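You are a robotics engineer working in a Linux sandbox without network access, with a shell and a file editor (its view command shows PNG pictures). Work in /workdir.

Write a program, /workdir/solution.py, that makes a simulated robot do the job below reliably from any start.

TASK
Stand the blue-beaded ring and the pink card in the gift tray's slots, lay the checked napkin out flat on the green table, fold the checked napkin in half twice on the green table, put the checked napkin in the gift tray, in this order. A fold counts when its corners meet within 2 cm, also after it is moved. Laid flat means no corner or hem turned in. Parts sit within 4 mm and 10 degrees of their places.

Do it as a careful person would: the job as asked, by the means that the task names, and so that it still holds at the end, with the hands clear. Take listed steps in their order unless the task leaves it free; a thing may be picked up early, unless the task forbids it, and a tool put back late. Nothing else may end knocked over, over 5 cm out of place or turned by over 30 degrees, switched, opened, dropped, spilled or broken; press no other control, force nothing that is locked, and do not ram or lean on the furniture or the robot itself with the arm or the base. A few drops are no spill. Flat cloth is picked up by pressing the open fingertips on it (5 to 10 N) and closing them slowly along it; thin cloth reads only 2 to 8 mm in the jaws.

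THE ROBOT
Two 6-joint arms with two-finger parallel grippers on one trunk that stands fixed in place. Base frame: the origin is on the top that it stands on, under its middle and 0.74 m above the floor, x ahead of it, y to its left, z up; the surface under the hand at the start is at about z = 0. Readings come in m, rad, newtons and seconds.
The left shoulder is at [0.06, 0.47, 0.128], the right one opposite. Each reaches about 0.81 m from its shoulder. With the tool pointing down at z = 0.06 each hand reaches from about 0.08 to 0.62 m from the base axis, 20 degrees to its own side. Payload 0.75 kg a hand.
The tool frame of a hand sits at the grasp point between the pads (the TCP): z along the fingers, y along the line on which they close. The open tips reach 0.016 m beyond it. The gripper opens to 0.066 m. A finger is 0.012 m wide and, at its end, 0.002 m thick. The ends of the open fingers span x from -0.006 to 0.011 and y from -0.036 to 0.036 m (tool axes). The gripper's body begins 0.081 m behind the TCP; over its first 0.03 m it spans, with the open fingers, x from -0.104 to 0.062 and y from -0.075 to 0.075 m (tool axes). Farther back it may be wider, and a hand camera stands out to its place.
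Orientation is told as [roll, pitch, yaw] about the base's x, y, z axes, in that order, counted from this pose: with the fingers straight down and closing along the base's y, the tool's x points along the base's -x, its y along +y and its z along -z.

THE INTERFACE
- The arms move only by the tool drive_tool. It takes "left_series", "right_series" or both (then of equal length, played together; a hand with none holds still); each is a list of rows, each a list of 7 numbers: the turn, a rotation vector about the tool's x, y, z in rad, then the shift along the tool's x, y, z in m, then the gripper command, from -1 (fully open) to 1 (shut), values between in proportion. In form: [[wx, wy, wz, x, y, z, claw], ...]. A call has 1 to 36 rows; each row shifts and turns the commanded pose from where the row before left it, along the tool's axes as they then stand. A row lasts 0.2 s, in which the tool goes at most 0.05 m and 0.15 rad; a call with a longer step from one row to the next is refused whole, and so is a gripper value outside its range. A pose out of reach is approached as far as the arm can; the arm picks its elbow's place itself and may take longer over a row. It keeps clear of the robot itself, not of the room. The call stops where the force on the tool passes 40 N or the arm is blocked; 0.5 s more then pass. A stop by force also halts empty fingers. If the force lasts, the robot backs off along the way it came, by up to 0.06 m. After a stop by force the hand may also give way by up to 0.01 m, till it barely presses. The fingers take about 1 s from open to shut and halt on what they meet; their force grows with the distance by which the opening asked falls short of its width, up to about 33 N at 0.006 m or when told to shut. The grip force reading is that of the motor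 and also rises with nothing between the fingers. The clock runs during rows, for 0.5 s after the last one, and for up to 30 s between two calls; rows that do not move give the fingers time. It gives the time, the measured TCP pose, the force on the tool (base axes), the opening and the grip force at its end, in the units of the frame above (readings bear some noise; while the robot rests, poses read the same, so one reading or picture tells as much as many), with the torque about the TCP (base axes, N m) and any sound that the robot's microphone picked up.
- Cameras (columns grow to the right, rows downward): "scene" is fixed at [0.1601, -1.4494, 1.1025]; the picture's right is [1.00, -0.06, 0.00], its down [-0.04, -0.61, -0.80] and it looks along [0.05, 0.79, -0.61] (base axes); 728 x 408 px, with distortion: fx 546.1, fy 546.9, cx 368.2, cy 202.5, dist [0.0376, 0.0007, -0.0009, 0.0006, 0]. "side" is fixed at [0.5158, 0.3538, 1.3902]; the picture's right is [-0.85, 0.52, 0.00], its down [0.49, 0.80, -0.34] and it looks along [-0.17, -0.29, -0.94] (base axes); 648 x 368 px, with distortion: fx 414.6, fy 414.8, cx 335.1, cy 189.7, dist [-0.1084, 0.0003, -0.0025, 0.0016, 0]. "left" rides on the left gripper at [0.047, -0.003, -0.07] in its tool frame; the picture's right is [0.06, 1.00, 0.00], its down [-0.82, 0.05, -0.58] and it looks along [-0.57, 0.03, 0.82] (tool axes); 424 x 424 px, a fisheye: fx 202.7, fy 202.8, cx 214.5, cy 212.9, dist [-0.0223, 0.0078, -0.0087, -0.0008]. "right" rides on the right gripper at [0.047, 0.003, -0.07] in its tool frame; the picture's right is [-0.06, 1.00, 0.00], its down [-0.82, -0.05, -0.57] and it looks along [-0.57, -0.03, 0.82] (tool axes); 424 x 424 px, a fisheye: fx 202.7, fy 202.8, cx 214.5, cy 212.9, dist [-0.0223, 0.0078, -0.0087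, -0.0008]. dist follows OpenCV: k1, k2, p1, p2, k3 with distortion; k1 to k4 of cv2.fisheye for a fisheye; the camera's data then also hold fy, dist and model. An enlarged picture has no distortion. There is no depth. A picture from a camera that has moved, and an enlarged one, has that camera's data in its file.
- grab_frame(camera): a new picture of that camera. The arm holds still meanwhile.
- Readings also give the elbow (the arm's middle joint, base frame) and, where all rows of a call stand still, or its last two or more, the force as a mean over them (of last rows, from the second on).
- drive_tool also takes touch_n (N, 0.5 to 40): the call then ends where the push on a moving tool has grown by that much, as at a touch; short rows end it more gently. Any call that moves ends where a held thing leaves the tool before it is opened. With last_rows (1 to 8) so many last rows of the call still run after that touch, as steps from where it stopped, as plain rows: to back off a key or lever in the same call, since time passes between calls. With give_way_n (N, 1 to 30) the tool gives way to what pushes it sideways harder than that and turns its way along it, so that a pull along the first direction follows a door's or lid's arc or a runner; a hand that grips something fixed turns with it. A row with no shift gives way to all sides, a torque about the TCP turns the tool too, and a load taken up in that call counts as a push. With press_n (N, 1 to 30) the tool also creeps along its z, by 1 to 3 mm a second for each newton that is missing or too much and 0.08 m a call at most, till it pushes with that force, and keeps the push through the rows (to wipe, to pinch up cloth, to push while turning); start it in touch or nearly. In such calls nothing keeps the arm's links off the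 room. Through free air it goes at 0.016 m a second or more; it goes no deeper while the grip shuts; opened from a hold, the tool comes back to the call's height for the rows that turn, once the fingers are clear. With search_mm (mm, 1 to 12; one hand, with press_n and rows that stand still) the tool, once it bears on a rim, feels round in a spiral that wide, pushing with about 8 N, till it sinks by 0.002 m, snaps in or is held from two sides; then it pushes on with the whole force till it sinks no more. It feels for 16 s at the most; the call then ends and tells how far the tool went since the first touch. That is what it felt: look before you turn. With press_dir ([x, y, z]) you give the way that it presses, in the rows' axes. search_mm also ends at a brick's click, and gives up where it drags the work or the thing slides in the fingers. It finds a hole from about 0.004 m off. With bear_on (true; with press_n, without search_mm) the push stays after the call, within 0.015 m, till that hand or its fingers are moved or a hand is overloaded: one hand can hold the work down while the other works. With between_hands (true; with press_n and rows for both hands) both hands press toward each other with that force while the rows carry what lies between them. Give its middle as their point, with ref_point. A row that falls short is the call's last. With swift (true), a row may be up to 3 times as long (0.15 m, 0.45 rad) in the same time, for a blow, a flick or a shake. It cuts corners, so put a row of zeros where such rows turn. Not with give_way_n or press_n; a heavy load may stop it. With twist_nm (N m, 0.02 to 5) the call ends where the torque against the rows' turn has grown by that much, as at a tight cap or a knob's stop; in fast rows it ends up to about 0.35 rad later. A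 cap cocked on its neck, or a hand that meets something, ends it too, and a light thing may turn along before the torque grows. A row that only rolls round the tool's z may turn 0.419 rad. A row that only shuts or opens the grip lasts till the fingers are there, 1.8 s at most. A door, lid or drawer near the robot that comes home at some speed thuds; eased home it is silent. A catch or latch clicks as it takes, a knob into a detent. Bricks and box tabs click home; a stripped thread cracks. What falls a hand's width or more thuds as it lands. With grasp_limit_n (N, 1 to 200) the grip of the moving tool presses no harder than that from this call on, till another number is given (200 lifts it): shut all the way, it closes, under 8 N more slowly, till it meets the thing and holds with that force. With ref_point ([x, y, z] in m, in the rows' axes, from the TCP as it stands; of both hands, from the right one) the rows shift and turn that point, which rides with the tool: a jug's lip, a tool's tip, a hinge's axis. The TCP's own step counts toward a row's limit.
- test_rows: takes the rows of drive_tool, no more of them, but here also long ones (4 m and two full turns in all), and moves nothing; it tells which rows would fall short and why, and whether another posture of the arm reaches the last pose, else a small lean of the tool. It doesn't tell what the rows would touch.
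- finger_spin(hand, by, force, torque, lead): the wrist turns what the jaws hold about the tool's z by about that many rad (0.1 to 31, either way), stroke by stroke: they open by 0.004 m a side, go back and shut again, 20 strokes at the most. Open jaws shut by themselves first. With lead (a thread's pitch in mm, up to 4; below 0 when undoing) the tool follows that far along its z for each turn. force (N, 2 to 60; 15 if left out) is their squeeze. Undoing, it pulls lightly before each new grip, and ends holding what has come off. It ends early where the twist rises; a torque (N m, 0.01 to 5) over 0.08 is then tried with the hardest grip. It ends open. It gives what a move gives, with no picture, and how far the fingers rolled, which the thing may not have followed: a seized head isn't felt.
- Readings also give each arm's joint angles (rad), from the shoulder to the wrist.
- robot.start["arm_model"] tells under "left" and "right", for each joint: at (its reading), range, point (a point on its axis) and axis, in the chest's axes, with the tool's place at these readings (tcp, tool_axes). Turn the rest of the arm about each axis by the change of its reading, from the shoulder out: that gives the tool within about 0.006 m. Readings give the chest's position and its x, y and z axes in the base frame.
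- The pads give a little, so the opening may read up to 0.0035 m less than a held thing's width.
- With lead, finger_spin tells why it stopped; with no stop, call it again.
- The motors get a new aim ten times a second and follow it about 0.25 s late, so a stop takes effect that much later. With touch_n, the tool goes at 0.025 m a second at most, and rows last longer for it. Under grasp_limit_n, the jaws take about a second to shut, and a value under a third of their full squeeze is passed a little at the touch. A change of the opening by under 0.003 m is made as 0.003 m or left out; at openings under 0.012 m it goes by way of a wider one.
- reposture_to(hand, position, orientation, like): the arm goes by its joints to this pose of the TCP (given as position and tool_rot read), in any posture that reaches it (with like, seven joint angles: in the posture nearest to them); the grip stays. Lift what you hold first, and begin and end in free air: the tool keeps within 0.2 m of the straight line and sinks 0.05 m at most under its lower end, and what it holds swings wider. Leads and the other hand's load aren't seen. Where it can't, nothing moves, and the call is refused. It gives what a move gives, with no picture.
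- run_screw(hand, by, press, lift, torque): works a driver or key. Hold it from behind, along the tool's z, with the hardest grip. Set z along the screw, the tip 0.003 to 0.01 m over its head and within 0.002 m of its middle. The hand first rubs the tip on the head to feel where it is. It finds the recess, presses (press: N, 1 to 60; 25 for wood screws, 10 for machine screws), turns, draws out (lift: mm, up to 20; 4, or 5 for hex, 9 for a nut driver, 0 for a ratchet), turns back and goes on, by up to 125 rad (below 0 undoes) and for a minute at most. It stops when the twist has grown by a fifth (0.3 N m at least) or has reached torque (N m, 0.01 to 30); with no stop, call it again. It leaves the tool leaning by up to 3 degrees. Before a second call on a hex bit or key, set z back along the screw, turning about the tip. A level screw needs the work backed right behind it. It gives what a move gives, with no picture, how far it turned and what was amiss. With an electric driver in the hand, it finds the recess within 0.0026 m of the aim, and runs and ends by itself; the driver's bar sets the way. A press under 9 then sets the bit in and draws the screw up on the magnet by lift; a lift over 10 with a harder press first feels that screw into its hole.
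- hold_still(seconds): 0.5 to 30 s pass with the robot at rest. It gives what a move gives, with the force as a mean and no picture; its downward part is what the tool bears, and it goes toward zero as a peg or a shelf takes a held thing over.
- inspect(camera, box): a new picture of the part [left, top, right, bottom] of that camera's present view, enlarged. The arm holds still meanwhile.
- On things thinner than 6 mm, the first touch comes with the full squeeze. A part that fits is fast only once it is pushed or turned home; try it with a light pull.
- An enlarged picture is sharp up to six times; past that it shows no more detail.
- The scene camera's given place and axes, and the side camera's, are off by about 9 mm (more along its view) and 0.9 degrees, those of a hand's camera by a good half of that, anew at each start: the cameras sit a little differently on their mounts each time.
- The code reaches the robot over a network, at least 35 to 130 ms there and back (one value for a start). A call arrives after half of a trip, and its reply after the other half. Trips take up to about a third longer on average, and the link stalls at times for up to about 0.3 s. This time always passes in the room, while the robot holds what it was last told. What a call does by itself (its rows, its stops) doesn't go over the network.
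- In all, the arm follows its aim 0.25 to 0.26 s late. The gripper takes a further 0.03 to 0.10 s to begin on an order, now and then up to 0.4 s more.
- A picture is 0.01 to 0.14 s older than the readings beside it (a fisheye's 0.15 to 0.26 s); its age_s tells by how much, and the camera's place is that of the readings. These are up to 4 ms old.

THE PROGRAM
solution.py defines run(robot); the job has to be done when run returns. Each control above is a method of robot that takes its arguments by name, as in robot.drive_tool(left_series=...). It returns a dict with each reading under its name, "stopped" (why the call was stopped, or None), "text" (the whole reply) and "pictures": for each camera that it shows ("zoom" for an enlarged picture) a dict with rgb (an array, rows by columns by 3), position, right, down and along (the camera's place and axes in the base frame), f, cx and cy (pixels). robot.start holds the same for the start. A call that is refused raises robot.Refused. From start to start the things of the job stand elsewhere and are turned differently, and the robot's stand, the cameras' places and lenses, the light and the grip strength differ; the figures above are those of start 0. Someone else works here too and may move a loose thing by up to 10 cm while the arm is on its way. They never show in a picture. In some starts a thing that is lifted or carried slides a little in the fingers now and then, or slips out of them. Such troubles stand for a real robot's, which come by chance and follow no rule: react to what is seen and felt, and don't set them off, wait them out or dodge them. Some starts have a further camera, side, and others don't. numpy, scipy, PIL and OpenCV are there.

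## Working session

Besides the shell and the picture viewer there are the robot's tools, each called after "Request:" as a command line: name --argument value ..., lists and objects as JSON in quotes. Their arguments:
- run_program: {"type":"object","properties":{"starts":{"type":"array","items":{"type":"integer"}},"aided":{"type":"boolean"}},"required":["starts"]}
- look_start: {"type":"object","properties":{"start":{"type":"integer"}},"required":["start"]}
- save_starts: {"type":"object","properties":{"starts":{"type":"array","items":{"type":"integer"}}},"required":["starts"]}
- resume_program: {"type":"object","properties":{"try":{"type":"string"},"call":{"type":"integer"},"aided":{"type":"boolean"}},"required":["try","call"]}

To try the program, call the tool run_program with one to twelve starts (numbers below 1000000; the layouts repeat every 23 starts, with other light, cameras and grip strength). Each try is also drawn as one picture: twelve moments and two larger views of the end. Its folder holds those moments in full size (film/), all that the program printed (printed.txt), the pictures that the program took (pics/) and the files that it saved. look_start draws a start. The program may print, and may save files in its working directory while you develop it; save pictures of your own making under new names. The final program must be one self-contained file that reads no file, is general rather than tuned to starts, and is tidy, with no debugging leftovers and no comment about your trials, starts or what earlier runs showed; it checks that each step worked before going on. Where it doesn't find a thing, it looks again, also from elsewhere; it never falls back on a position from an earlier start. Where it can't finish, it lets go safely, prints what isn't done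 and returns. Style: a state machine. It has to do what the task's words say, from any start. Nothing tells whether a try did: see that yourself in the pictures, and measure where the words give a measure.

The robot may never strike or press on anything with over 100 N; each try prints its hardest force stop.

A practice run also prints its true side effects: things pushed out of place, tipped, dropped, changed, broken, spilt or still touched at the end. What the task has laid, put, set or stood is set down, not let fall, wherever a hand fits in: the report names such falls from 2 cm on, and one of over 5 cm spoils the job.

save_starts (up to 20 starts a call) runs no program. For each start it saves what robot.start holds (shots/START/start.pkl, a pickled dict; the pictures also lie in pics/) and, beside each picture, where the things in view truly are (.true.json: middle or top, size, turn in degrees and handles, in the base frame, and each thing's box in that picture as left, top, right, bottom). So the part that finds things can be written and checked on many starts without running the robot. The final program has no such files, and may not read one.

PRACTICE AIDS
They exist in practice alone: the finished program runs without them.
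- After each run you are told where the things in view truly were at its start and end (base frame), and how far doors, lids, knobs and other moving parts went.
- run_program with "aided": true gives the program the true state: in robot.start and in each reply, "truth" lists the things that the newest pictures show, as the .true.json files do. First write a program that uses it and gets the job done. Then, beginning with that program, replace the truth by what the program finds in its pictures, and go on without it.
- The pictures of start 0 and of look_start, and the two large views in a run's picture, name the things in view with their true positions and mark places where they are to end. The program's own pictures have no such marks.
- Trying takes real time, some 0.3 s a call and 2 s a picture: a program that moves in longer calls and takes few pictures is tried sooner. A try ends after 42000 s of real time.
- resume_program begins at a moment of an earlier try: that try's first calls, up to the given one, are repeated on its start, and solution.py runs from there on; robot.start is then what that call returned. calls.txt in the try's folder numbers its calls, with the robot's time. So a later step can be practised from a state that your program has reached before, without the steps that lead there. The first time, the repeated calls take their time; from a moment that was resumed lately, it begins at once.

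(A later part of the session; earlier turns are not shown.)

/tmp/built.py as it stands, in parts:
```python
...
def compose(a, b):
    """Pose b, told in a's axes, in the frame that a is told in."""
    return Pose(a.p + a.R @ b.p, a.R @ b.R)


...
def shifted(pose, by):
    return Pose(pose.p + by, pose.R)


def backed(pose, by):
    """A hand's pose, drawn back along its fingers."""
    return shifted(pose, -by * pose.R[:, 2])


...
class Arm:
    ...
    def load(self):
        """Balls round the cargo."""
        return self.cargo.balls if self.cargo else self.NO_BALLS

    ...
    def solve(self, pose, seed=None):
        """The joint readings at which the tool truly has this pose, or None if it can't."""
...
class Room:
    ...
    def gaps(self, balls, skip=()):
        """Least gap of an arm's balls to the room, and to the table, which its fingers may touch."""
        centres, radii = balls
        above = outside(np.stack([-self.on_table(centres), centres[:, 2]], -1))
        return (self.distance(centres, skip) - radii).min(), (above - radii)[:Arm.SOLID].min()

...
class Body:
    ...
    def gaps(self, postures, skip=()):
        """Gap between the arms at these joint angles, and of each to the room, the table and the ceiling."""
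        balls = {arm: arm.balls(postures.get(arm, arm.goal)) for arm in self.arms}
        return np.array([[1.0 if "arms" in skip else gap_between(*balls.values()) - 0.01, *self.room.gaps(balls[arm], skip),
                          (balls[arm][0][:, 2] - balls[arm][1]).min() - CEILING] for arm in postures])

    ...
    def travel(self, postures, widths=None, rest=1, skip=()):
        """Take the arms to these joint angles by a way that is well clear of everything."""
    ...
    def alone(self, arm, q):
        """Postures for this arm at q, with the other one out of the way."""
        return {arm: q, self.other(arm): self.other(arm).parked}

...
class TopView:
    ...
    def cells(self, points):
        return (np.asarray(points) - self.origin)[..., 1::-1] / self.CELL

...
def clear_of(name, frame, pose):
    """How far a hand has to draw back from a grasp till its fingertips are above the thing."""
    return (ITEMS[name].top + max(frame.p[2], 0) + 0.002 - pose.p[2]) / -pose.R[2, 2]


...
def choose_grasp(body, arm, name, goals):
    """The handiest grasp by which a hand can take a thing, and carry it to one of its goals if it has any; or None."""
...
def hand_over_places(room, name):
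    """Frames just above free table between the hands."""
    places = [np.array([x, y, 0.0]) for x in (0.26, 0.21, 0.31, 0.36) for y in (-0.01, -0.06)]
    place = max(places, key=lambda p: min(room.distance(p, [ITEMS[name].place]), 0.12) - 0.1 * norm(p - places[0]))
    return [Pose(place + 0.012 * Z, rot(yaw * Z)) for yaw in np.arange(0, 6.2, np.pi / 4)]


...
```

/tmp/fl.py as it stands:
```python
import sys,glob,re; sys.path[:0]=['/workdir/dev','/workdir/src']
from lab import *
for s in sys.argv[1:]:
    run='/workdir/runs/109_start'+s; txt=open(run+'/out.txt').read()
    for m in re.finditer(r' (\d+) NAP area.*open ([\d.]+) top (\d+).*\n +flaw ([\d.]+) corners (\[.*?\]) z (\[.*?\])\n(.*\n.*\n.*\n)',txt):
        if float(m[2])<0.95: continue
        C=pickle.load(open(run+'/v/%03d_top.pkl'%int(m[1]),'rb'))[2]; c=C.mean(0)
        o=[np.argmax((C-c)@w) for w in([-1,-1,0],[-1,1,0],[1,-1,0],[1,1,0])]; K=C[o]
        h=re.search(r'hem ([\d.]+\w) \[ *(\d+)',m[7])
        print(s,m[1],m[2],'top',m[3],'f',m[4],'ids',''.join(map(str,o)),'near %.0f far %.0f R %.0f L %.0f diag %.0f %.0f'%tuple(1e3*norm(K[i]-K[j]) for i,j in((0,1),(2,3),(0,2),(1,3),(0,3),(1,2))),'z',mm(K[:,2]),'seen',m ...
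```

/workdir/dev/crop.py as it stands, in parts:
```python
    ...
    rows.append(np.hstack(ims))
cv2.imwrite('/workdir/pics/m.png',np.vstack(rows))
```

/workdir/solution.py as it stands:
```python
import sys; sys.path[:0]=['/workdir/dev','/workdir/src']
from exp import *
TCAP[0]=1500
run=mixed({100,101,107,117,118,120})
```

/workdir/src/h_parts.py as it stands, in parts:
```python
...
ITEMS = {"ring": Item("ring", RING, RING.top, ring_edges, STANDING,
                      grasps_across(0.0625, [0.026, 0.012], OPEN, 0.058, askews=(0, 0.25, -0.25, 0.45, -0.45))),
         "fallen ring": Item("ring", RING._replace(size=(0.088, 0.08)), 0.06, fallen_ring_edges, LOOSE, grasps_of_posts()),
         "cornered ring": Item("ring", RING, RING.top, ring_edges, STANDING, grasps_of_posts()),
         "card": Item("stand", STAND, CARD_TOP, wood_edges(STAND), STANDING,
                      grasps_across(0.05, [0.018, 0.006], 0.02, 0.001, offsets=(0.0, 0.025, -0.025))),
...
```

```bash
cd /workdir && cat > /tmp/r106.py <<'E'
import sys,pickle,time,traceback; sys.path[:0]=['/workdir/dev','/workdir/src']
from lab import *
import i_job, h_parts
from i_job import *
for c in('c042','c049','c056','c063'):
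    n,start,T,job,st=pickle.load(open(f'runs/109_start106/{c}.pkl','rb'))
    b=job.body; room=b.room; f=room.frames['ring']; arm=b.left
    print(c,np.round(f.p,3),np.round(arm.goal,2),np.round(b.gaps({a:a.goal for a in b.arms}),3).tolist(),{k:np.round(v.centre,3).tolist() for k,v in room.boxes.items() if k in('ring','block','stand')})
    g=choose_grasp(b,arm,'fallen ring',hand_over_places(room,'ring'))
    if g is None: print('no grasp'); continue
    clear=clear_of('fallen ring',f,compose(f,g.pose)); above=arm.solve(backed(compose(f,g.pose),clear+0.025))
    print(g.awkward,np.round(above,2),np.round(b.gaps(b.alone(arm,above)),3).tolist())
    b.run=lambda plans,*a,**k: print('run',len(plans[arm]))
    t=time.time()
    try: b.travel(b.alone(arm,above),widths={arm:g.opening})
    except Exception as e: print('travel',e)
    print(time.time()-t)
E
python /tmp/r106.py; sed -n 40,60p runs/109_start106/calls.txt | tr '\n' ';'
```

```text
c042 [-0.033  0.291  0.006] [ 2.85 -0.75  2.4  -0.28  1.39 -0.26] [[0.731, 0.058, 0.141, 0.066], [0.731, 0.079, 0.159, 0.084]] {'ring': [-0.0, 0.278, 0.0], 'stand': [0.306, 0.458, 0.0], 'block': [0.216, 0.28, 0.0]}
0.3 [1.54 0.26 1.81 0.34 1.71 1.57] [[0.443, 0.012, 0.118, -0.01], [0.443, 0.079, 0.159, 0.084]]
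travel no free way for the arms
2.9091389179229736
c049 [-0.032  0.291  0.007] [ 2.86 -0.76  2.4  -0.28  1.39 -0.25] [[0.733, 0.06, 0.141, 0.066], [0.733, 0.079, 0.159, 0.084]] {'ring': [0.0, 0.278, 0.0], 'stand': [0.306, 0.458, 0.0], 'block': [0.216, 0.28, 0.0]}
0.3 [1.54 0.26 1.81 0.34 1.71 1.57] [[0.444, 0.013, 0.118, -0.01], [0.444, 0.079, 0.159, 0.084]]
travel no free way for the arms
2.904590368270874
c056 [-0.033  0.291  0.006] [ 2.85 -0.76  2.41 -0.29  1.39 -0.25] [[0.732, 0.059, 0.14, 0.065], [0.732, 0.079, 0.159, 0.084]] {'ring': [-0.0, 0.278, 0.0], 'stand': [0.306, 0.458, 0.0], 'block': [0.216, 0.28, 0.0]}
0.3 [1.54 0.26 1.81 0.34 1.71 1.57] [[0.442, 0.011, 0.118, -0.01], [0.442, 0.079, 0.159, 0.084]]
travel no free way for the arms
2.874687433242798
c063 [-0.033  0.291  0.007] [ 2.85 -0.76  2.4  -0.28  1.39 -0.26] [[0.731, 0.057, 0.14, 0.065], [0.731, 0.079, 0.159, 0.084]] {'ring': [-0.0, 0.278, 0.0], 'stand': [0.306, 0.458, 0.0], 'block': [0.216, 0.28, 0.0]}
0.3 [1.54 0.26 1.81 0.34 1.71 1.57] [[0.444, 0.012, 0.118, -0.01], [0.444, 0.079, 0.159, 0.084]]
travel no free way for the arms
2.697939395904541
40 83.6 s drive_tool;41 83.7 s grab_frame;42 83.8 s inspect;43 93.6 s drive_tool;44 93.6 s grab_frame;45 97.1 s drive_tool;46 97.2 s grab_frame;47 105.0 s drive_tool;48 105.0 s grab_frame;49 105.1 s inspect;50 118.2 s drive_tool;51 118.3 s grab_frame;52 121.9 s drive_tool;53 121.9 s grab_frame;54 130.1 s drive_tool;55 130.2 s grab_frame;56 130.3 s inspect;57 140.2 s drive_tool;58 140.2 s grab_frame;59 143.8 s drive_tool;60 143.8 s grab_frame;
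```

```bash
cd /workdir && cat > /tmp/r106.py <<'E'
import sys,pickle,time,traceback; sys.path[:0]=['/workdir/dev','/workdir/src']
from lab import *
import i_job, h_parts
from i_job import *
for c in('c049',):
    n,start,T,job,st=pickle.load(open(f'runs/109_start106/{c}.pkl','rb'))
    b=job.body; room=b.room; f=room.frames['ring']; arm=b.left
    b.run=lambda plans,*a,**k: print('run',len(plans[arm]))
    for g in ITEMS['fallen ring'].grasps:
        pose=compose(f,g.pose)
        if not(pose.R[2,2]<-0.55 and pose.R[1,2]>0): continue
        clear=clear_of('fallen ring',f,pose)
        for w,up in ((OPEN,0),(g.opening,0),(OPEN,0.04),(OPEN,0.08)):
            arm.width=w
            above=arm.solve(shifted(backed(pose,clear+0.025),up*Z))
            if above is None: print('none'); continue
            print('%.2f'%g.awkward,w,up,np.round(above,2),np.round(b.gaps(b.alone(arm,above))[0],3).tolist(),end=' ')
            try: b.travel(b.alone(arm,above),widths={arm:g.opening})
            except Exception as e: print('travel',e)
E
timeout 100 python /tmp/r106.py; grep -n CEILING src/*.py | head -3
```

```text
0.00 0.066 0 [1.59 0.32 1.73 0.3  1.78 1.66] [0.424, -0.014, 0.111, -0.013] run 27
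0.00 0.028 0 [1.59 0.32 1.73 0.3  1.78 1.66] [0.424, -0.014, 0.111, -0.001] run 27
0.00 0.066 0.04 [1.59 0.27 1.67 0.31 1.89 1.68] [0.425, -0.013, 0.151, 0.027] run 28
0.00 0.066 0.08 [1.59 0.23 1.6  0.31 2.01 1.71] [0.428, -0.013, 0.159, 0.067] run 28
0.30 0.066 0 [1.54 0.26 1.81 0.34 1.71 1.57] [0.444, 0.013, 0.118, -0.01] travel no free way for the arms
0.30 0.028 0 [1.54 0.26 1.81 0.34 1.71 1.57] [0.444, 0.013, 0.118, 0.001] travel no free way for the arms
0.30 0.066 0.04 [1.54 0.2  1.75 0.34 1.83 1.6 ] [0.444, 0.013, 0.158, 0.03] travel no free way for the arms
0.30 0.066 0.08 [1.54 0.16 1.67 0.35 1.95 1.63] [0.44, 0.014, 0.16, 0.07] travel no free way for the arms
0.31 0.066 0 [ 1.61  0.33  1.73  0.31  1.78 -1.46] [0.424, -0.017, 0.111, -0.013] run 12
0.31 0.028 0 [ 1.61  0.33  1.73  0.31  1.78 -1.46] [0.424, -0.017, 0.111, -0.0] run 12
0.31 0.066 0.04 [ 1.61  0.27  1.67  0.31  1.89 -1.44] [0.425, -0.016, 0.151, 0.027] run 12
0.31 0.066 0.08 [ 1.61  0.23  1.59  0.32  2.01 -1.42] [0.427, -0.016, 0.159, 0.067] run 12
0.60 0.066 0 [1.67 0.26 1.78 0.24 1.72 1.66] [0.443, 0.001, 0.122, -0.008] run 26
0.60 0.028 0 [1.67 0.26 1.78 0.24 1.72 1.66] [0.443, 0.001, 0.122, 0.003] run 26
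0.60 0.066 0.04 [1.67 0.21 1.72 0.24 1.84 1.68] [0.443, 0.001, 0.159, 0.032] run 27
0.60 0.066 0.08 [1.67 0.17 1.63 0.25 1.96 1.69] [0.445, 0.001, 0.16, 0.072] run 27
0.61 0.066 0 [ 1.56  0.26  1.8   0.35  1.71 -1.56] [0.443, 0.009, 0.118, -0.009] run 12
0.61 0.028 0 [ 1.56  0.26  1.8   0.35  1.71 -1.56] [0.443, 0.009, 0.118, 0.002] run 12
0.61 0.066 0.04 [ 1.56  0.2   1.74  0.35  1.83 -1.53] [0.444, 0.009, 0.158, 0.031] run 12
0.61 0.066 0.08 [ 1.56  0.16  1.66  0.36  1.95 -1.5 ] [0.443, 0.009, 0.16, 0.071] run 12
0.90 0.066 0 [1.62 0.47 1.58 0.28 1.93 1.79] [0.386, -0.045, 0.092, -0.02] run 28
0.90 0.028 0 [1.62 0.47 1.58 0.28 1.93 1.79] [0.386, -0.045, 0.092, -0.006] run 28
0.90 0.066 0.04 [1.62 0.41 1.52 0.29 2.03 1.81] [0.388, -0.045, 0.132, 0.02] run 29
0.90 0.066 0.08 [1.62 0.37 1.45 0.3  2.15 1.83] [0.389, -0.045, 0.155, 0.06] run 29
0.91 0.066 0 [ 1.69  0.26  1.78  0.25  1.72 -1.46] [0.444, 0.001, 0.122, -0.008] run 11
0.91 0.028 0 [ 1.69  0.26  1.78  0.25  1.72 -1.46] [0.444, 0.001, 0.122, 0.003] run 11
0.91 0.066 0.04 [ 1.68  0.21  1.71  0.25  1.84 -1.45] [0.444, 0.001, 0.159, 0.032] run 11
0.91 0.066 0.08 [ 1.68  0.17  1.63  0.26  1.96 -1.43] [0.446, 0.001, 0.16, 0.072] run 11
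1.21 0.066 0 [ 1.63  0.47  1.57  0.29  1.93 -1.34] [0.386, -0.052, 0.092, -0.02] run 14
1.21 0.028 0 [ 1.63  0.47  1.57  0.29  1.93 -1.34] [0.386, -0.052, 0.092, -0.006] run 14
1.21 0.066 0.04 [ 1.63  0.42  1.52  0.3   2.04 -1.32] [0.387, -0.052, 0.132, 0.02] run 13
1.21 0.066 0.08 [ 1.63  0.37  1.45  0.31  2.15 -1.29] [0.388, -0.052, 0.155, 0.06] run 13
src/e_body.py:6:CEILING = 0.075                                 # hands that travel keep above this
src/e_body.py:85:                          (balls[arm][0][:, 2] - balls[arm][1]).min() - CEILING] for arm in postures])
```

```bash
cd /workdir && for s in 92 117 118 101 82 106 108; do echo "== $s"; grep -E "worst|flap|rumple|== (smooth|stow|place)" runs/109_start$s/out.txt | sed -E 's/\[real [0-9]+\]//; s/area [0-9.]+//; s/\[ *-?[0-9]+ +-?[0-9]+ +-?[0-9]+\] ?//g' | cut -c1-140 | tr '\n' ' ' | sed -E 's/ +/ /g; s/ ([0-9]+ NAP)/\n\1/g'; echo; done
```

```text
== 92
 467 t942 == place_napkin
501 NAP dev 2 sides [178 173 178 177] folds (2, 2) | open 0.26 top 27 worst 17 cuts [ 5 4 3 17] rumple 0.002 501 t1014 == place_napkin
511 NAP dev 2 sides [174 173 174 173] folds (2, 2) | open 0.26 top 26 worst 16 cuts [ 1 3 3 12] rumple 0.001 flap tip [2. 2.] at 0.68 511 t1034 == stow_napkin
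536 NAP dev 3 sides [168 164 166 175] folds (2, 2) | open 0.26 top 28 worst 15 cuts [13 1 2 3] rumple 0.000 flap tip [6. 5.] at 0.28 END 1125 calls 559 ring y90 t0 card y-90 t0 stand y-91 t0 block y-116 t0 open 0.26 top 28 worst 15 
== 117
 139 t277 == place_napkin
173 NAP dev 4 sides [177 175 179 175] folds (2, 2) | open 0.26 top 14 worst 13 cuts [5 5 8 4] rumple 0.000 173 t345 == place_napkin
184 NAP dev 1 sides [172 173 179 172] folds (2, 2) | open 0.27 top 14 worst 13 cuts [5 3 4 8] rumple 0.000 flap tip [-4. -1.] at 0.58 184 t366 == stow_napkin
209 NAP dev 2 sides [163 163 167 165] folds (2, 2) | open 0.26 top 22 worst 10 cuts [6 5 5 1] rumple 0.000 flap tip [5. 8.] at 0.24 END 415 calls 209 ring y77 t0 card y-67 t2 stand y-67 t0 block y-90 t0 open 0.26 top 22 worst 10 
== 118
 135 t276 == place_napkin
169 NAP dev 2 sides [177 172 178 173] folds (2, None) | open 0.26 top 31 worst 25 cuts [7 3 5 2] rumple 0.208 169 t345 == smooth_napkin
180 NAP dev 2 sides [177 172 181 174] folds (2, None) | open 0.27 top 21 worst 25 cuts [5 3 7 4] rumple 0.009 180 t365 == place_napkin
192 NAP dev 2 sides [176 173 175 172] folds (2, None) | open 0.26 top 20 worst 23 cuts [4 5 3 4] rumple 0.000 flap tip [-1. -5.] at 0.51 192 t387 == stow_napkin
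218 NAP dev 2 sides [170 165 166 169] folds (2, None) | open 0.26 top 24 worst 21 cuts [5 8 4 2] rumple 0.000 flap tip [3. 2.] at 0.31 END 437 calls 218 ring y119 t0 card y-80 t2 stand y-80 t0 block y-90 t0 open 0.26 top 24 worst 21 
== 101
 202 t458 == place_napkin
236 NAP dev 3 sides [174 174 181 170] folds (2, None) | open 0.26 top 26 worst 33 cuts [ 5 2 15 4] rumple 0.057 236 t530 == smooth_napkin
249 NAP dev 2 sides [172 171 181 170] folds (2, None) | open 0.26 top 26 worst 30 cuts [ 5 6 11 2] rumple 0.017 249 t553 == smooth_napkin at smooth_flap:670<smooth_napkin:248
252 NAP dev 3 sides [173 171 181 170] folds (2, None) | open 0.26 top 26 worst 30 cuts [ 4 6 12 2] rumple 0.005 252 t557 == place_napkin
263 NAP dev 2 sides [174 173 170 182] folds (2, None) | open 0.26 top 26 worst 30 cuts [ 6 5 4 10] rumple 0.000 flap tip [ -5. -10.] at 0.63 263 t579 == stow_napkin
288 NAP dev 3 sides [167 165 163 165] folds (2, None) | open 0.26 top 29 worst 27 cuts [1 6 3 2] rumple 0.000 flap tip [1. 3.] at 0.28 END 630 calls 288 ring y-3 t0 card y-65 t2 stand y-65 t0 block y-90 t0 open 0.26 top 29 worst 27 
== 82
 287 t547 == place_napkin
326 NAP dev 4 sides [178 171 179 172] folds (2, 2) | open 0.26 top 20 worst 18 cuts [3 4 9 2] rumple 0.007 326 t624 == place_napkin
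338 NAP dev 2 sides [176 176 172 175] folds (2, 2) | open 0.26 top 20 worst 17 cuts [4 5 3 8] rumple 0.018 338 t647 == smooth_napkin at withdraw:188<smooth_flap:676<smooth_napkin:248
351 NAP dev 1 sides [176 172 176 176] folds (2, 2) | open 0.27 top 16 worst 15 cuts [5 5 7 3] rumple 0.000 351 t670 == place_napkin
362 NAP dev 2 sides [176 173 175 176] folds (2, 2) | open 0.27 top 16 worst 14 cuts [2 3 5 8] rumple 0.000 flap tip [-6. -7.] at 0.59 362 t688 == stow_napkin
387 NAP dev 5 sides [152 169 171 165] folds (None, 2) | open 0.25 top 31 worst 12 cuts [ 5 7 11 6] rumple 0.044 387 t738 == smooth_napkin
398 NAP dev 3 sides [152 167 173 173] folds (None, None) | open 0.25 top 32 worst 38 cuts [ 5 2 8 23] 
== 106
 313 t745 == place_napkin
348 NAP dev 4 sides [179 178 175 171] folds (2, 2) | open 0.26 top 25 worst 16 cuts [ 5 5 11 7] rumple 0.084 348 t818 == smooth_napkin
361 NAP dev 3 sides [179 178 175 170] folds (2, 2) | open 0.26 top 21 worst 20 cuts [4 4 9 3] rumple 0.044 361 t842 == smooth_napkin
373 NAP dev 3 sides [180 180 175 170] folds (2, None) | open 0.26 top 22 worst 21 cuts [4 4 9 3] rumple 0.049 373 t864 == smooth_napkin
387 NAP dev 3 sides [179 177 176 170] folds (2, 2) | open 0.26 top 21 worst 19 cuts [5 5 8 3] rumple 0.025 
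== 108
 417 t819 == place_napkin
451 NAP dev 2 sides [176 171 165 171] folds (2, 2) | open 0.26 top 47 worst 14 cuts [5 7 4 5] rumple 0.131 451 t890 == smooth_napkin
464 NAP dev 2 sides [175 172 166 171] folds (2, 2) | open 0.26 top 25 worst 15 cuts [4 7 5 5] rumple 0.089 464 t913 == smooth_napkin
477 NAP dev 2 sides [173 168 169 177] folds (2, 2) | open 0.26 top 25 worst 14 cuts [7 3 4 5] rumple 0.083 477 t935 == smooth_napkin
488 NAP dev 2 sides [174 169 169 176] folds (2, 2) | open 0.26 top 25 worst 14 cuts [7 4 3 6] rumple 0.072
500 NAP dev 3 sides [176 168 168 173] folds (2, 2) | open 0.26 top 25 worst 14 cuts [6 5 6 1] rumple 0.107 
```

```bash
cd /workdir && cat > /tmp/h3.py <<'E'
import sys; sys.path[:0]=['/workdir/dev','/workdir/src']
from lab import *
H=sum((pickle.load(open(f'/tmp/halves{i}.pkl','rb')) for i in(0,1)),[])
ims=[]
for want in('108/89/340','103/95/131','108/88/348','09/118/135','09/117/139','109/82/287','103/83/186','108/87/365'):
    name,C,top=[h for h in H if h[0]==want][0]
    c=top.cells(top.middle).astype(int); im=np.clip(top.rgb.astype(float)*[140,160,125],0,255).astype(np.uint8)[c[0]-100:c[0]+100,c[1]-55:c[1]+55]
    im=cv2.resize(im,None,fx=4,fy=4,interpolation=cv2.INTER_CUBIC)
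    for p in C:
        u=(top.cells(p)-c+[100,55])*4+2; cv2.circle(im,(int(u[1]),int(u[0])),3,(255,0,0),-1)
    cv2.putText(im,want,(5,15),0,0.5,(0,0,0)); ims.append(im)
cv2.imwrite('/workdir/pics/m.png',np.concatenate([np.concatenate(ims[:4],1),np.concatenate(ims[4:],1)],0)[...,::-1])
E
python /tmp/h3.py
```

```text
(no output)
```

View /workdir/pics/m.png

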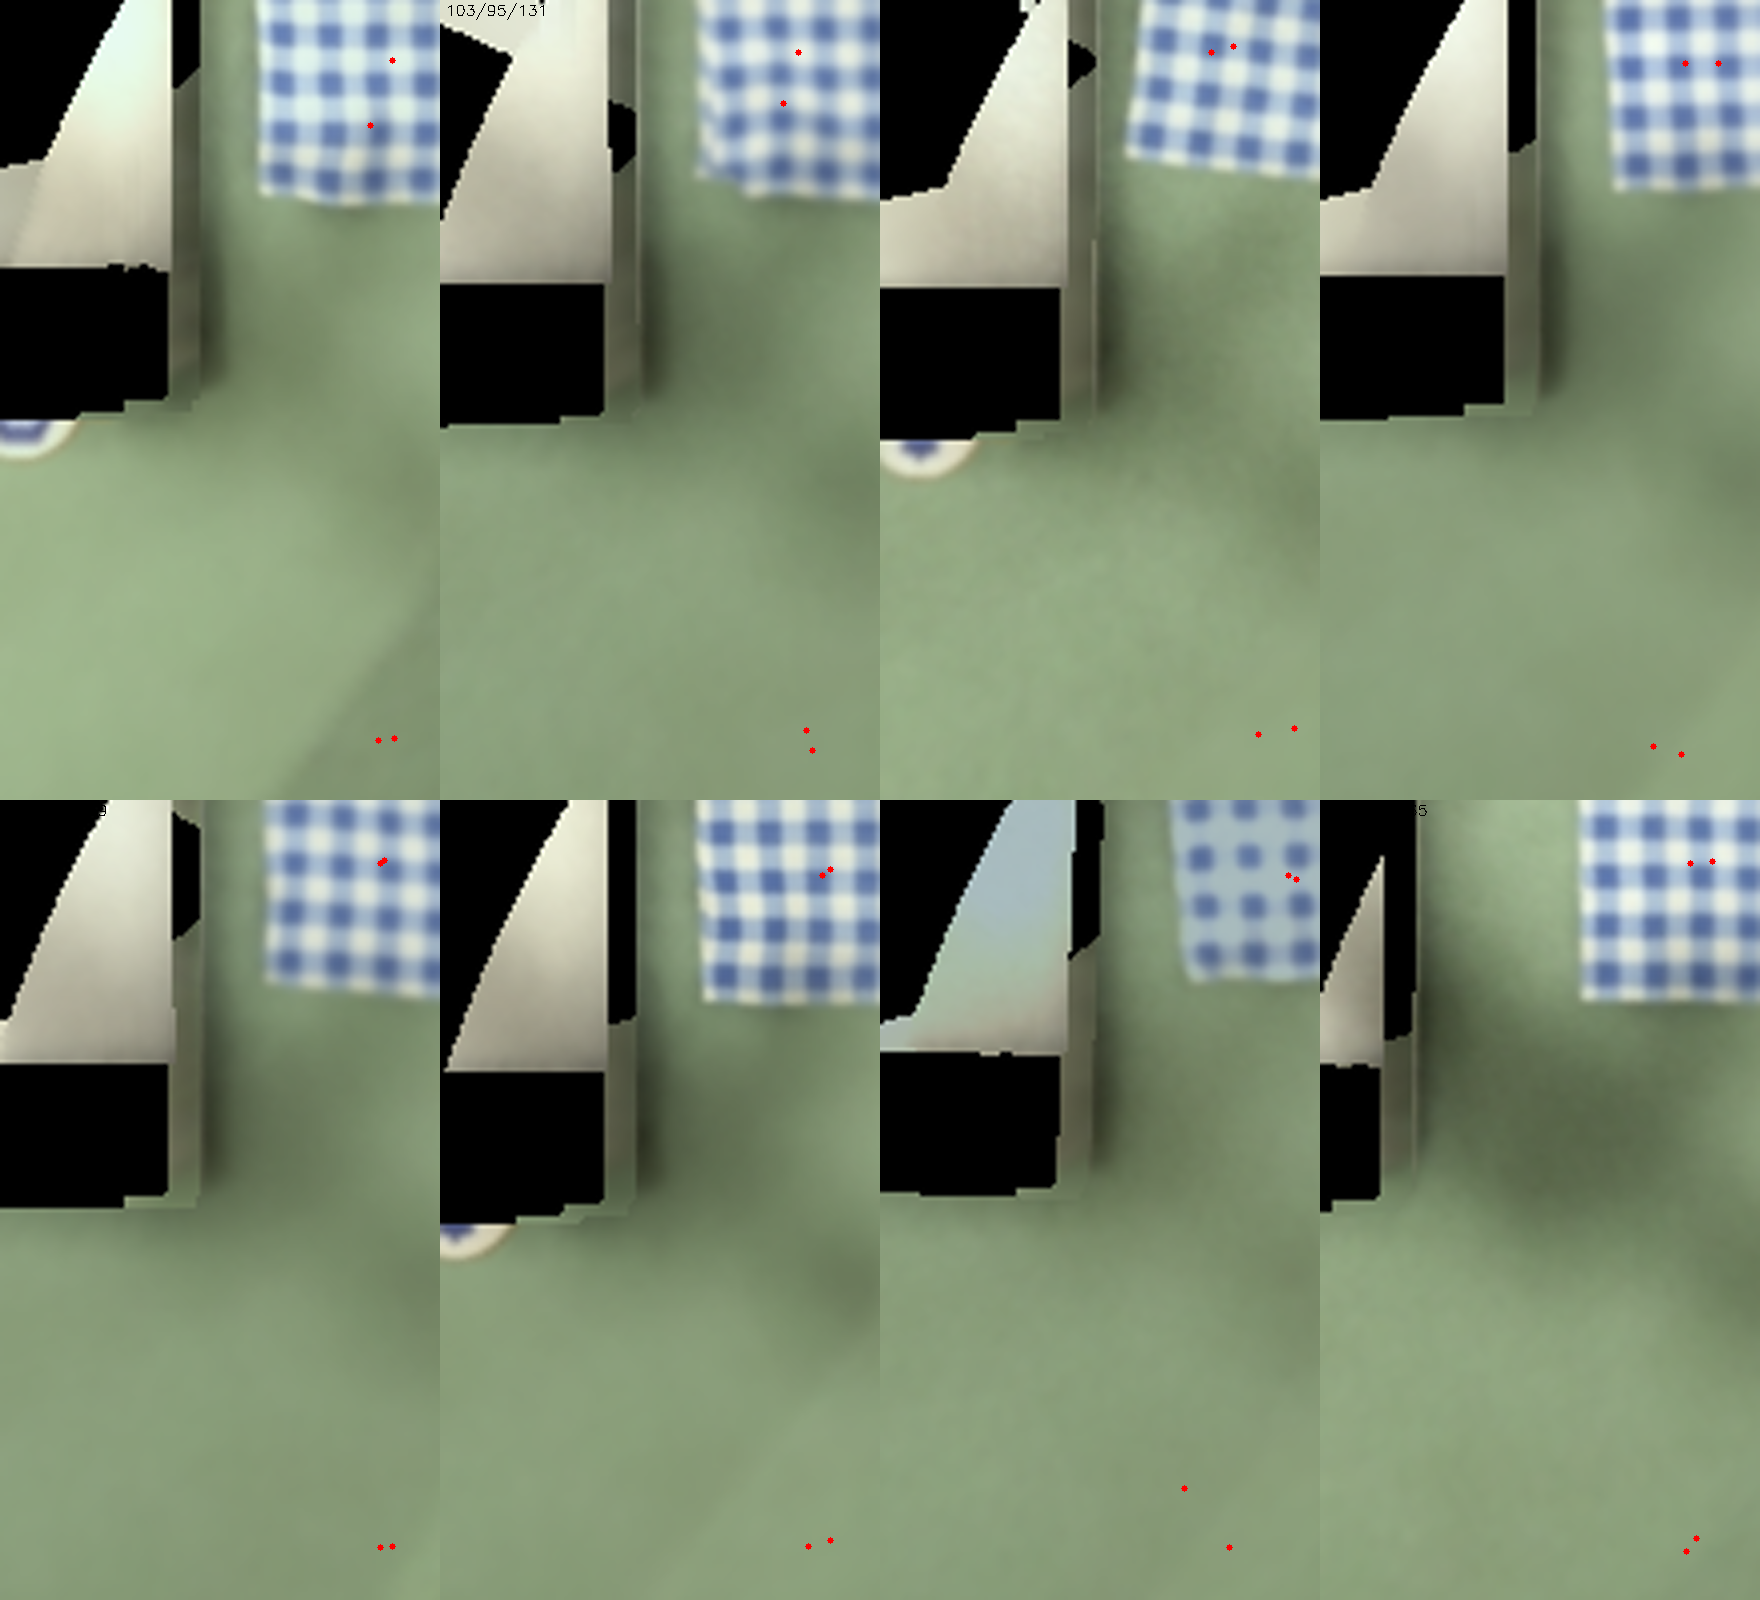

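```bash
cd /workdir && sed -i 's/\[c\[0\]-100:c\[0\]+100,c\[1\]-55:c\[1\]+55\]/.transpose(1,0,2)[c[0]-100:c[0]+100,c[1]-55:c[1]+55]/; s/im=cv2.resize(im,/im=cv2.resize(np.ascontiguousarray(im),/' /tmp/h3.py && python /tmp/h3.py
```

```text
(no output)
```

View /workdir/pics/m.png

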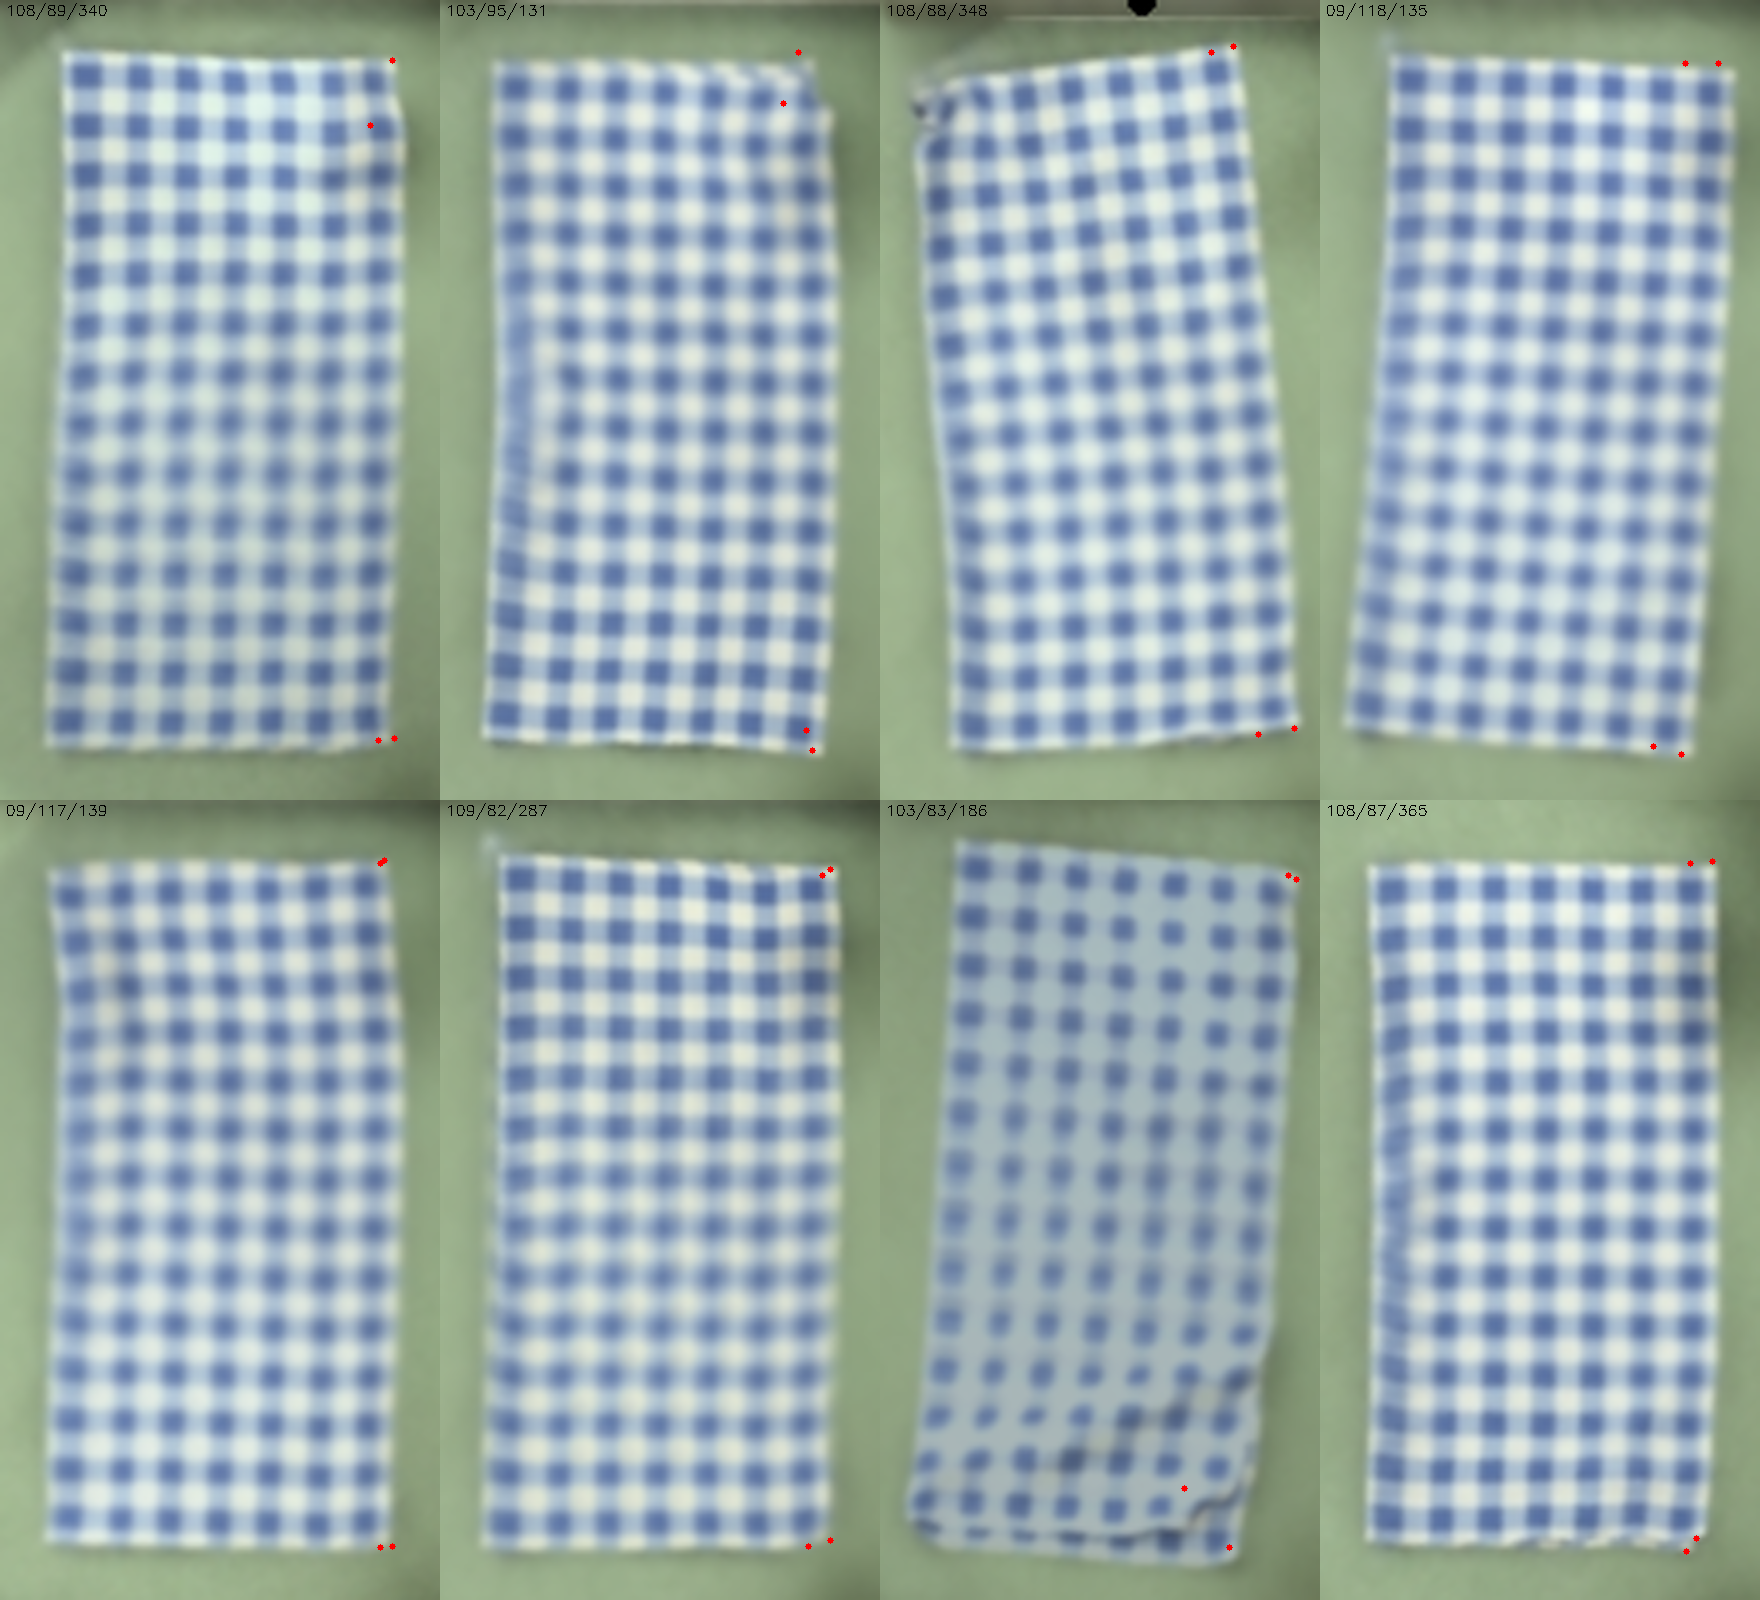

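```bash
cd /workdir && for d in runs/109_*; do echo $d $(grep -o "real [0-9]*" $d/out.txt | tail -1) $(grep END $d/out.txt | cut -c1-22) $(stat -c %y $d/c000.pkl $d/out.txt $d/film.png 2>/dev/null| cut -c12-19); done; cat dev/build.py; sed -n 1,30p src/a_head.py
```

```text
runs/109_start100 real 5775 END 1086 calls 498 rin 04:11:20 00:00:00
runs/109_start101 real 3040 END 630 calls 288 ring 03:25:57 00:00:00
runs/109_start106 real 5846 END 1263 calls 542 rin 02:34:51 04:12:34 00:00:00
runs/109_start107 real 5720 END 1051 calls 491 rin 04:10:20 00:00:00
runs/109_start108 real 5835 END 1336 calls 655 rin 02:35:18 04:14:07 00:00:00
runs/109_start113 real 5832 END 1227 calls 586 rin 02:34:49 04:12:45 00:00:00
runs/109_start117 real 2072 END 415 calls 209 ring 03:09:46 00:00:00
runs/109_start118 real 2056 END 437 calls 218 ring 03:09:08 00:00:00
runs/109_start120 real 5880 END 1124 calls 474 rin 04:13:27 00:00:00
runs/109_start82 real 5774 END 1188 calls 595 rin 02:34:52 04:11:27 00:00:00
runs/109_start91 real 5889 END 1174 calls 600 rin 02:35:13 04:14:50 00:00:00
runs/109_start92 real 5153 END 1125 calls 559 rin 02:35:15 04:02:39 00:00:00
"""concatenate src into a single file"""
import re,sys
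order='a_head b_arm c_picture d_calib e_body f_things f_map g_cloth h_parts i_job'.split()
out=[]
for name in order:
    lines=open(f'/workdir/src/{name}.py').read().split('\n'); skip=None; kept=[]
    for l in lines:
        ind=len(l)-len(l.lstrip())
        if skip is not None:
            if l.strip()=='' or ind>skip: continue
            skip=None
        if re.match(r'from [a-z]_\w+ import \*',l) or l.strip().startswith('LOG('): continue
        if l.rstrip().endswith('# dev'):
            if l.strip().startswith('def '): skip=ind
            continue
        kept.append(l.rstrip())
    out.append('\n'.join(kept).strip('\n'))
text='\n\n\n'.join(out)+'\n'
text=re.sub(r'\n{4,}','\n\n\n',text)
assert 'LOG' not in text and '# dev' not in text
compile(text,'solution.py','exec')
import ast,collections
tree=ast.parse(text); names=collections.Counter()
for n in tree.body:
    if isinstance(n,(ast.FunctionDef,ast.ClassDef)): names[n.name]+=1
    elif isinstance(n,ast.Assign):
        for t in n.targets:
            for x in ast.walk(t):
                if isinstance(x,ast.Name): names[x.id]+=1
assert max(names.values())==1,[k for k,v in names.items() if v>1]
used=collections.Counter(x.id if isinstance(x,ast.Name) else x.attr for x in ast.walk(tree) if isinstance(x,(ast.Name,ast.Attribute)) and isinstance(x.ctx,ast.Load))
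meths=[m.name for n in tree.body if isinstance(n,ast.ClassDef) for m in n.body if isinstance(m,ast.FunctionDef) and not m.name.startswith('__')]
print('unused:',[k for k in list(names)+meths if not used[k] and '"%s"'%k not in text and k!='run'])
assert 'V.get' not in text and 'V[' not in text
open(sys.argv[1] if len(sys.argv)>1 else '/workdir/solution.py','w').write(text)
print(len(text.split('\n')),'lines')
"""Pack the gift tray: ring and card into their slots, napkin spread, folded twice and laid in.

Lengths are in metres and angles in radians, all in the base frame unless a name says otherwise.
A hand's pose has the tool's axes and lies between the fingertips.
"""
import itertools
import re
from collections import Counter, namedtuple
from contextlib import ExitStack, contextmanager, suppress

import cv2
import numpy as np
from scipy import ndimage
from scipy.optimize import least_squares
from scipy.spatial.transform import Rotation

X, Y, Z = np.eye(3)
OPEN = 0.066                                # widest opening of the jaws
TIP = np.array([0.0035, 0.0, 0.016])        # middle of the fingertips, in the tool frame
DOWN = np.diag([-1.0, 1.0, -1.0])           # tool axes with the fingers straight down


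HOOK = [lambda *a, **k: None]  # dev
LOG = lambda *a, **k: HOOK[0](*a, **k)  # dev


class Trouble(Exception):
    """A step did not work out."""
```

```bash
cd /workdir && for d in runs/109_* runs/108_* runs/103_* runs/099_*; do echo $d $(grep END $d/out.txt | cut -c1-18) start $(stat -c %z $d/solution.py | cut -c12-19) out $(stat -c %z $d/out.txt | cut -c12-19) film $(stat -c %z $d/film.png | cut -c12-19) $(stat -c %z $d/calls.txt | cut -c12-19); done; ls -la --time-style=full-iso /tmp/fl.py /tmp/f1.py bak/src_109 | head -5
```

```text
runs/109_start100 END 1086 calls 498 start 02:34:51 out 04:11:20 film 04:12:07 04:12:07
runs/109_start101 END 630 calls 288 start 02:35:16 out 03:25:57 film 03:26:21 03:26:21
runs/109_start106 END 1263 calls 542 start 02:34:50 out 04:12:34 film 04:13:17 04:13:17
runs/109_start107 END 1051 calls 491 start 02:34:50 out 04:10:20 film 04:11:03 04:11:03
runs/109_start108 END 1336 calls 655 start 02:35:17 out 04:14:07 film 04:15:14 04:15:14
runs/109_start113 END 1227 calls 586 start 02:34:48 out 04:12:45 film 04:14:18 04:14:18
runs/109_start117 END 415 calls 209 start 02:35:13 out 03:09:46 film 03:10:08 03:10:08
runs/109_start118 END 437 calls 218 start 02:34:50 out 03:09:08 film 03:09:32 03:09:32
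runs/109_start120 END 1124 calls 474 start 02:35:16 out 04:13:27 film 04:14:06 04:14:06
runs/109_start82 END 1188 calls 595 start 02:34:51 out 04:11:27 film 04:12:28 04:12:28
runs/109_start91 END 1174 calls 600 start 02:35:11 out 04:14:50 film 04:15:49 04:15:49
runs/109_start92 END 1125 calls 559 start 02:35:14 out 04:02:39 film 04:03:49 04:03:49
runs/108_start85 END 1192 calls 559 start 00:11:01 out 01:51:30 film 01:52:10 01:52:10
runs/108_start86 END 712 calls 371 start 00:11:02 out 01:14:19 film 01:15:18 01:15:18
runs/108_start87 END 1201 calls 591 start 00:11:00 out 01:54:56 film 01:56:03 01:56:03
runs/108_start88 END 1270 calls 641 start 00:10:56 out 02:07:34 film 02:08:39 02:08:39
runs/108_start89 END 1226 calls 588 start 00:11:02 out 01:58:52 film 01:59:49 01:59:49
runs/108_start90 END 1180 calls 566 start 00:11:02 out 01:51:00 film 01:51:56 01:51:56
runs/103_start78 END 362 calls 149 start 21:32:31 out 22:01:51 film 22:02:16 22:02:16
runs/103_start79 END 418 calls 190 start 21:32:34 out 22:07:29 film 22:07:54 22:07:54
runs/103_start83 END 530 calls 240 start 21:32:33 out 22:16:47 film 22:17:11 22:17:11
runs/103_start94 END 378 calls 164 start 21:32:32 out 22:04:41 film 22:04:57 22:04:57
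runs/103_start95 END 423 calls 186 start 21:32:32 out 22:09:09 film 22:09:29 22:09:29
runs/103_start98 END 380 calls 155 start 21:32:33 out 22:04:04 film 22:04:19 22:04:19
runs/099_start83 100 MEND left 13T 116 MEND right 13 127 MEND left 43@ 137 MEND left 10@ 151 MEND right 8@ END 372 calls 195 start 19:48:35 out 20:11:32 film 20:11:50 20:11:50
runs/099_start84 108 MEND left 49T 125 MEND left 29@ 136 MEND left 40T 154 MEND left 25@ 165 MEND left 21@ 177 MEND left 21T END 362 calls 197 start 19:48:34 out 20:11:01 film 20:11:18 20:11:18
runs/099_start94 83 MEND right 48T 99 MEND right 43@ 109 MEND right 30 126 MEND right 30 143 MEND right 28 174 MEND right 5@ END 351 calls 185 start 19:48:34 out 20:10:46 film 20:11:17 20:11:17
runs/099_start95 END 353 calls 176 start 19:48:35 out 20:11:38 film 20:11:55 20:11:55
runs/099_start97 116 MEND left 42@ 126 MEND right 28 143 MEND right 25 154 MEND right 24 171 MEND right 25 END 346 calls 182 start 19:48:36 out 20:08:19 film 20:08:41 20:08:41
runs/099_start98 102 MEND left 27@ 113 MEND right 31 124 MEND left 36T 141 MEND right 18 152 MEND left 24@ END 523 calls 260 start 19:48:35 out 20:30:57 film 20:31:32 20:31:32
-rw-r--r-- 1 agent agent 1441 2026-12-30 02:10:25.407716226 +0000 /tmp/f1.py
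-rw-r--r-- 1 agent agent  817 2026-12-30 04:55:17.288462218 +0000 /tmp/fl.py

bak/src_109:
total 180
```

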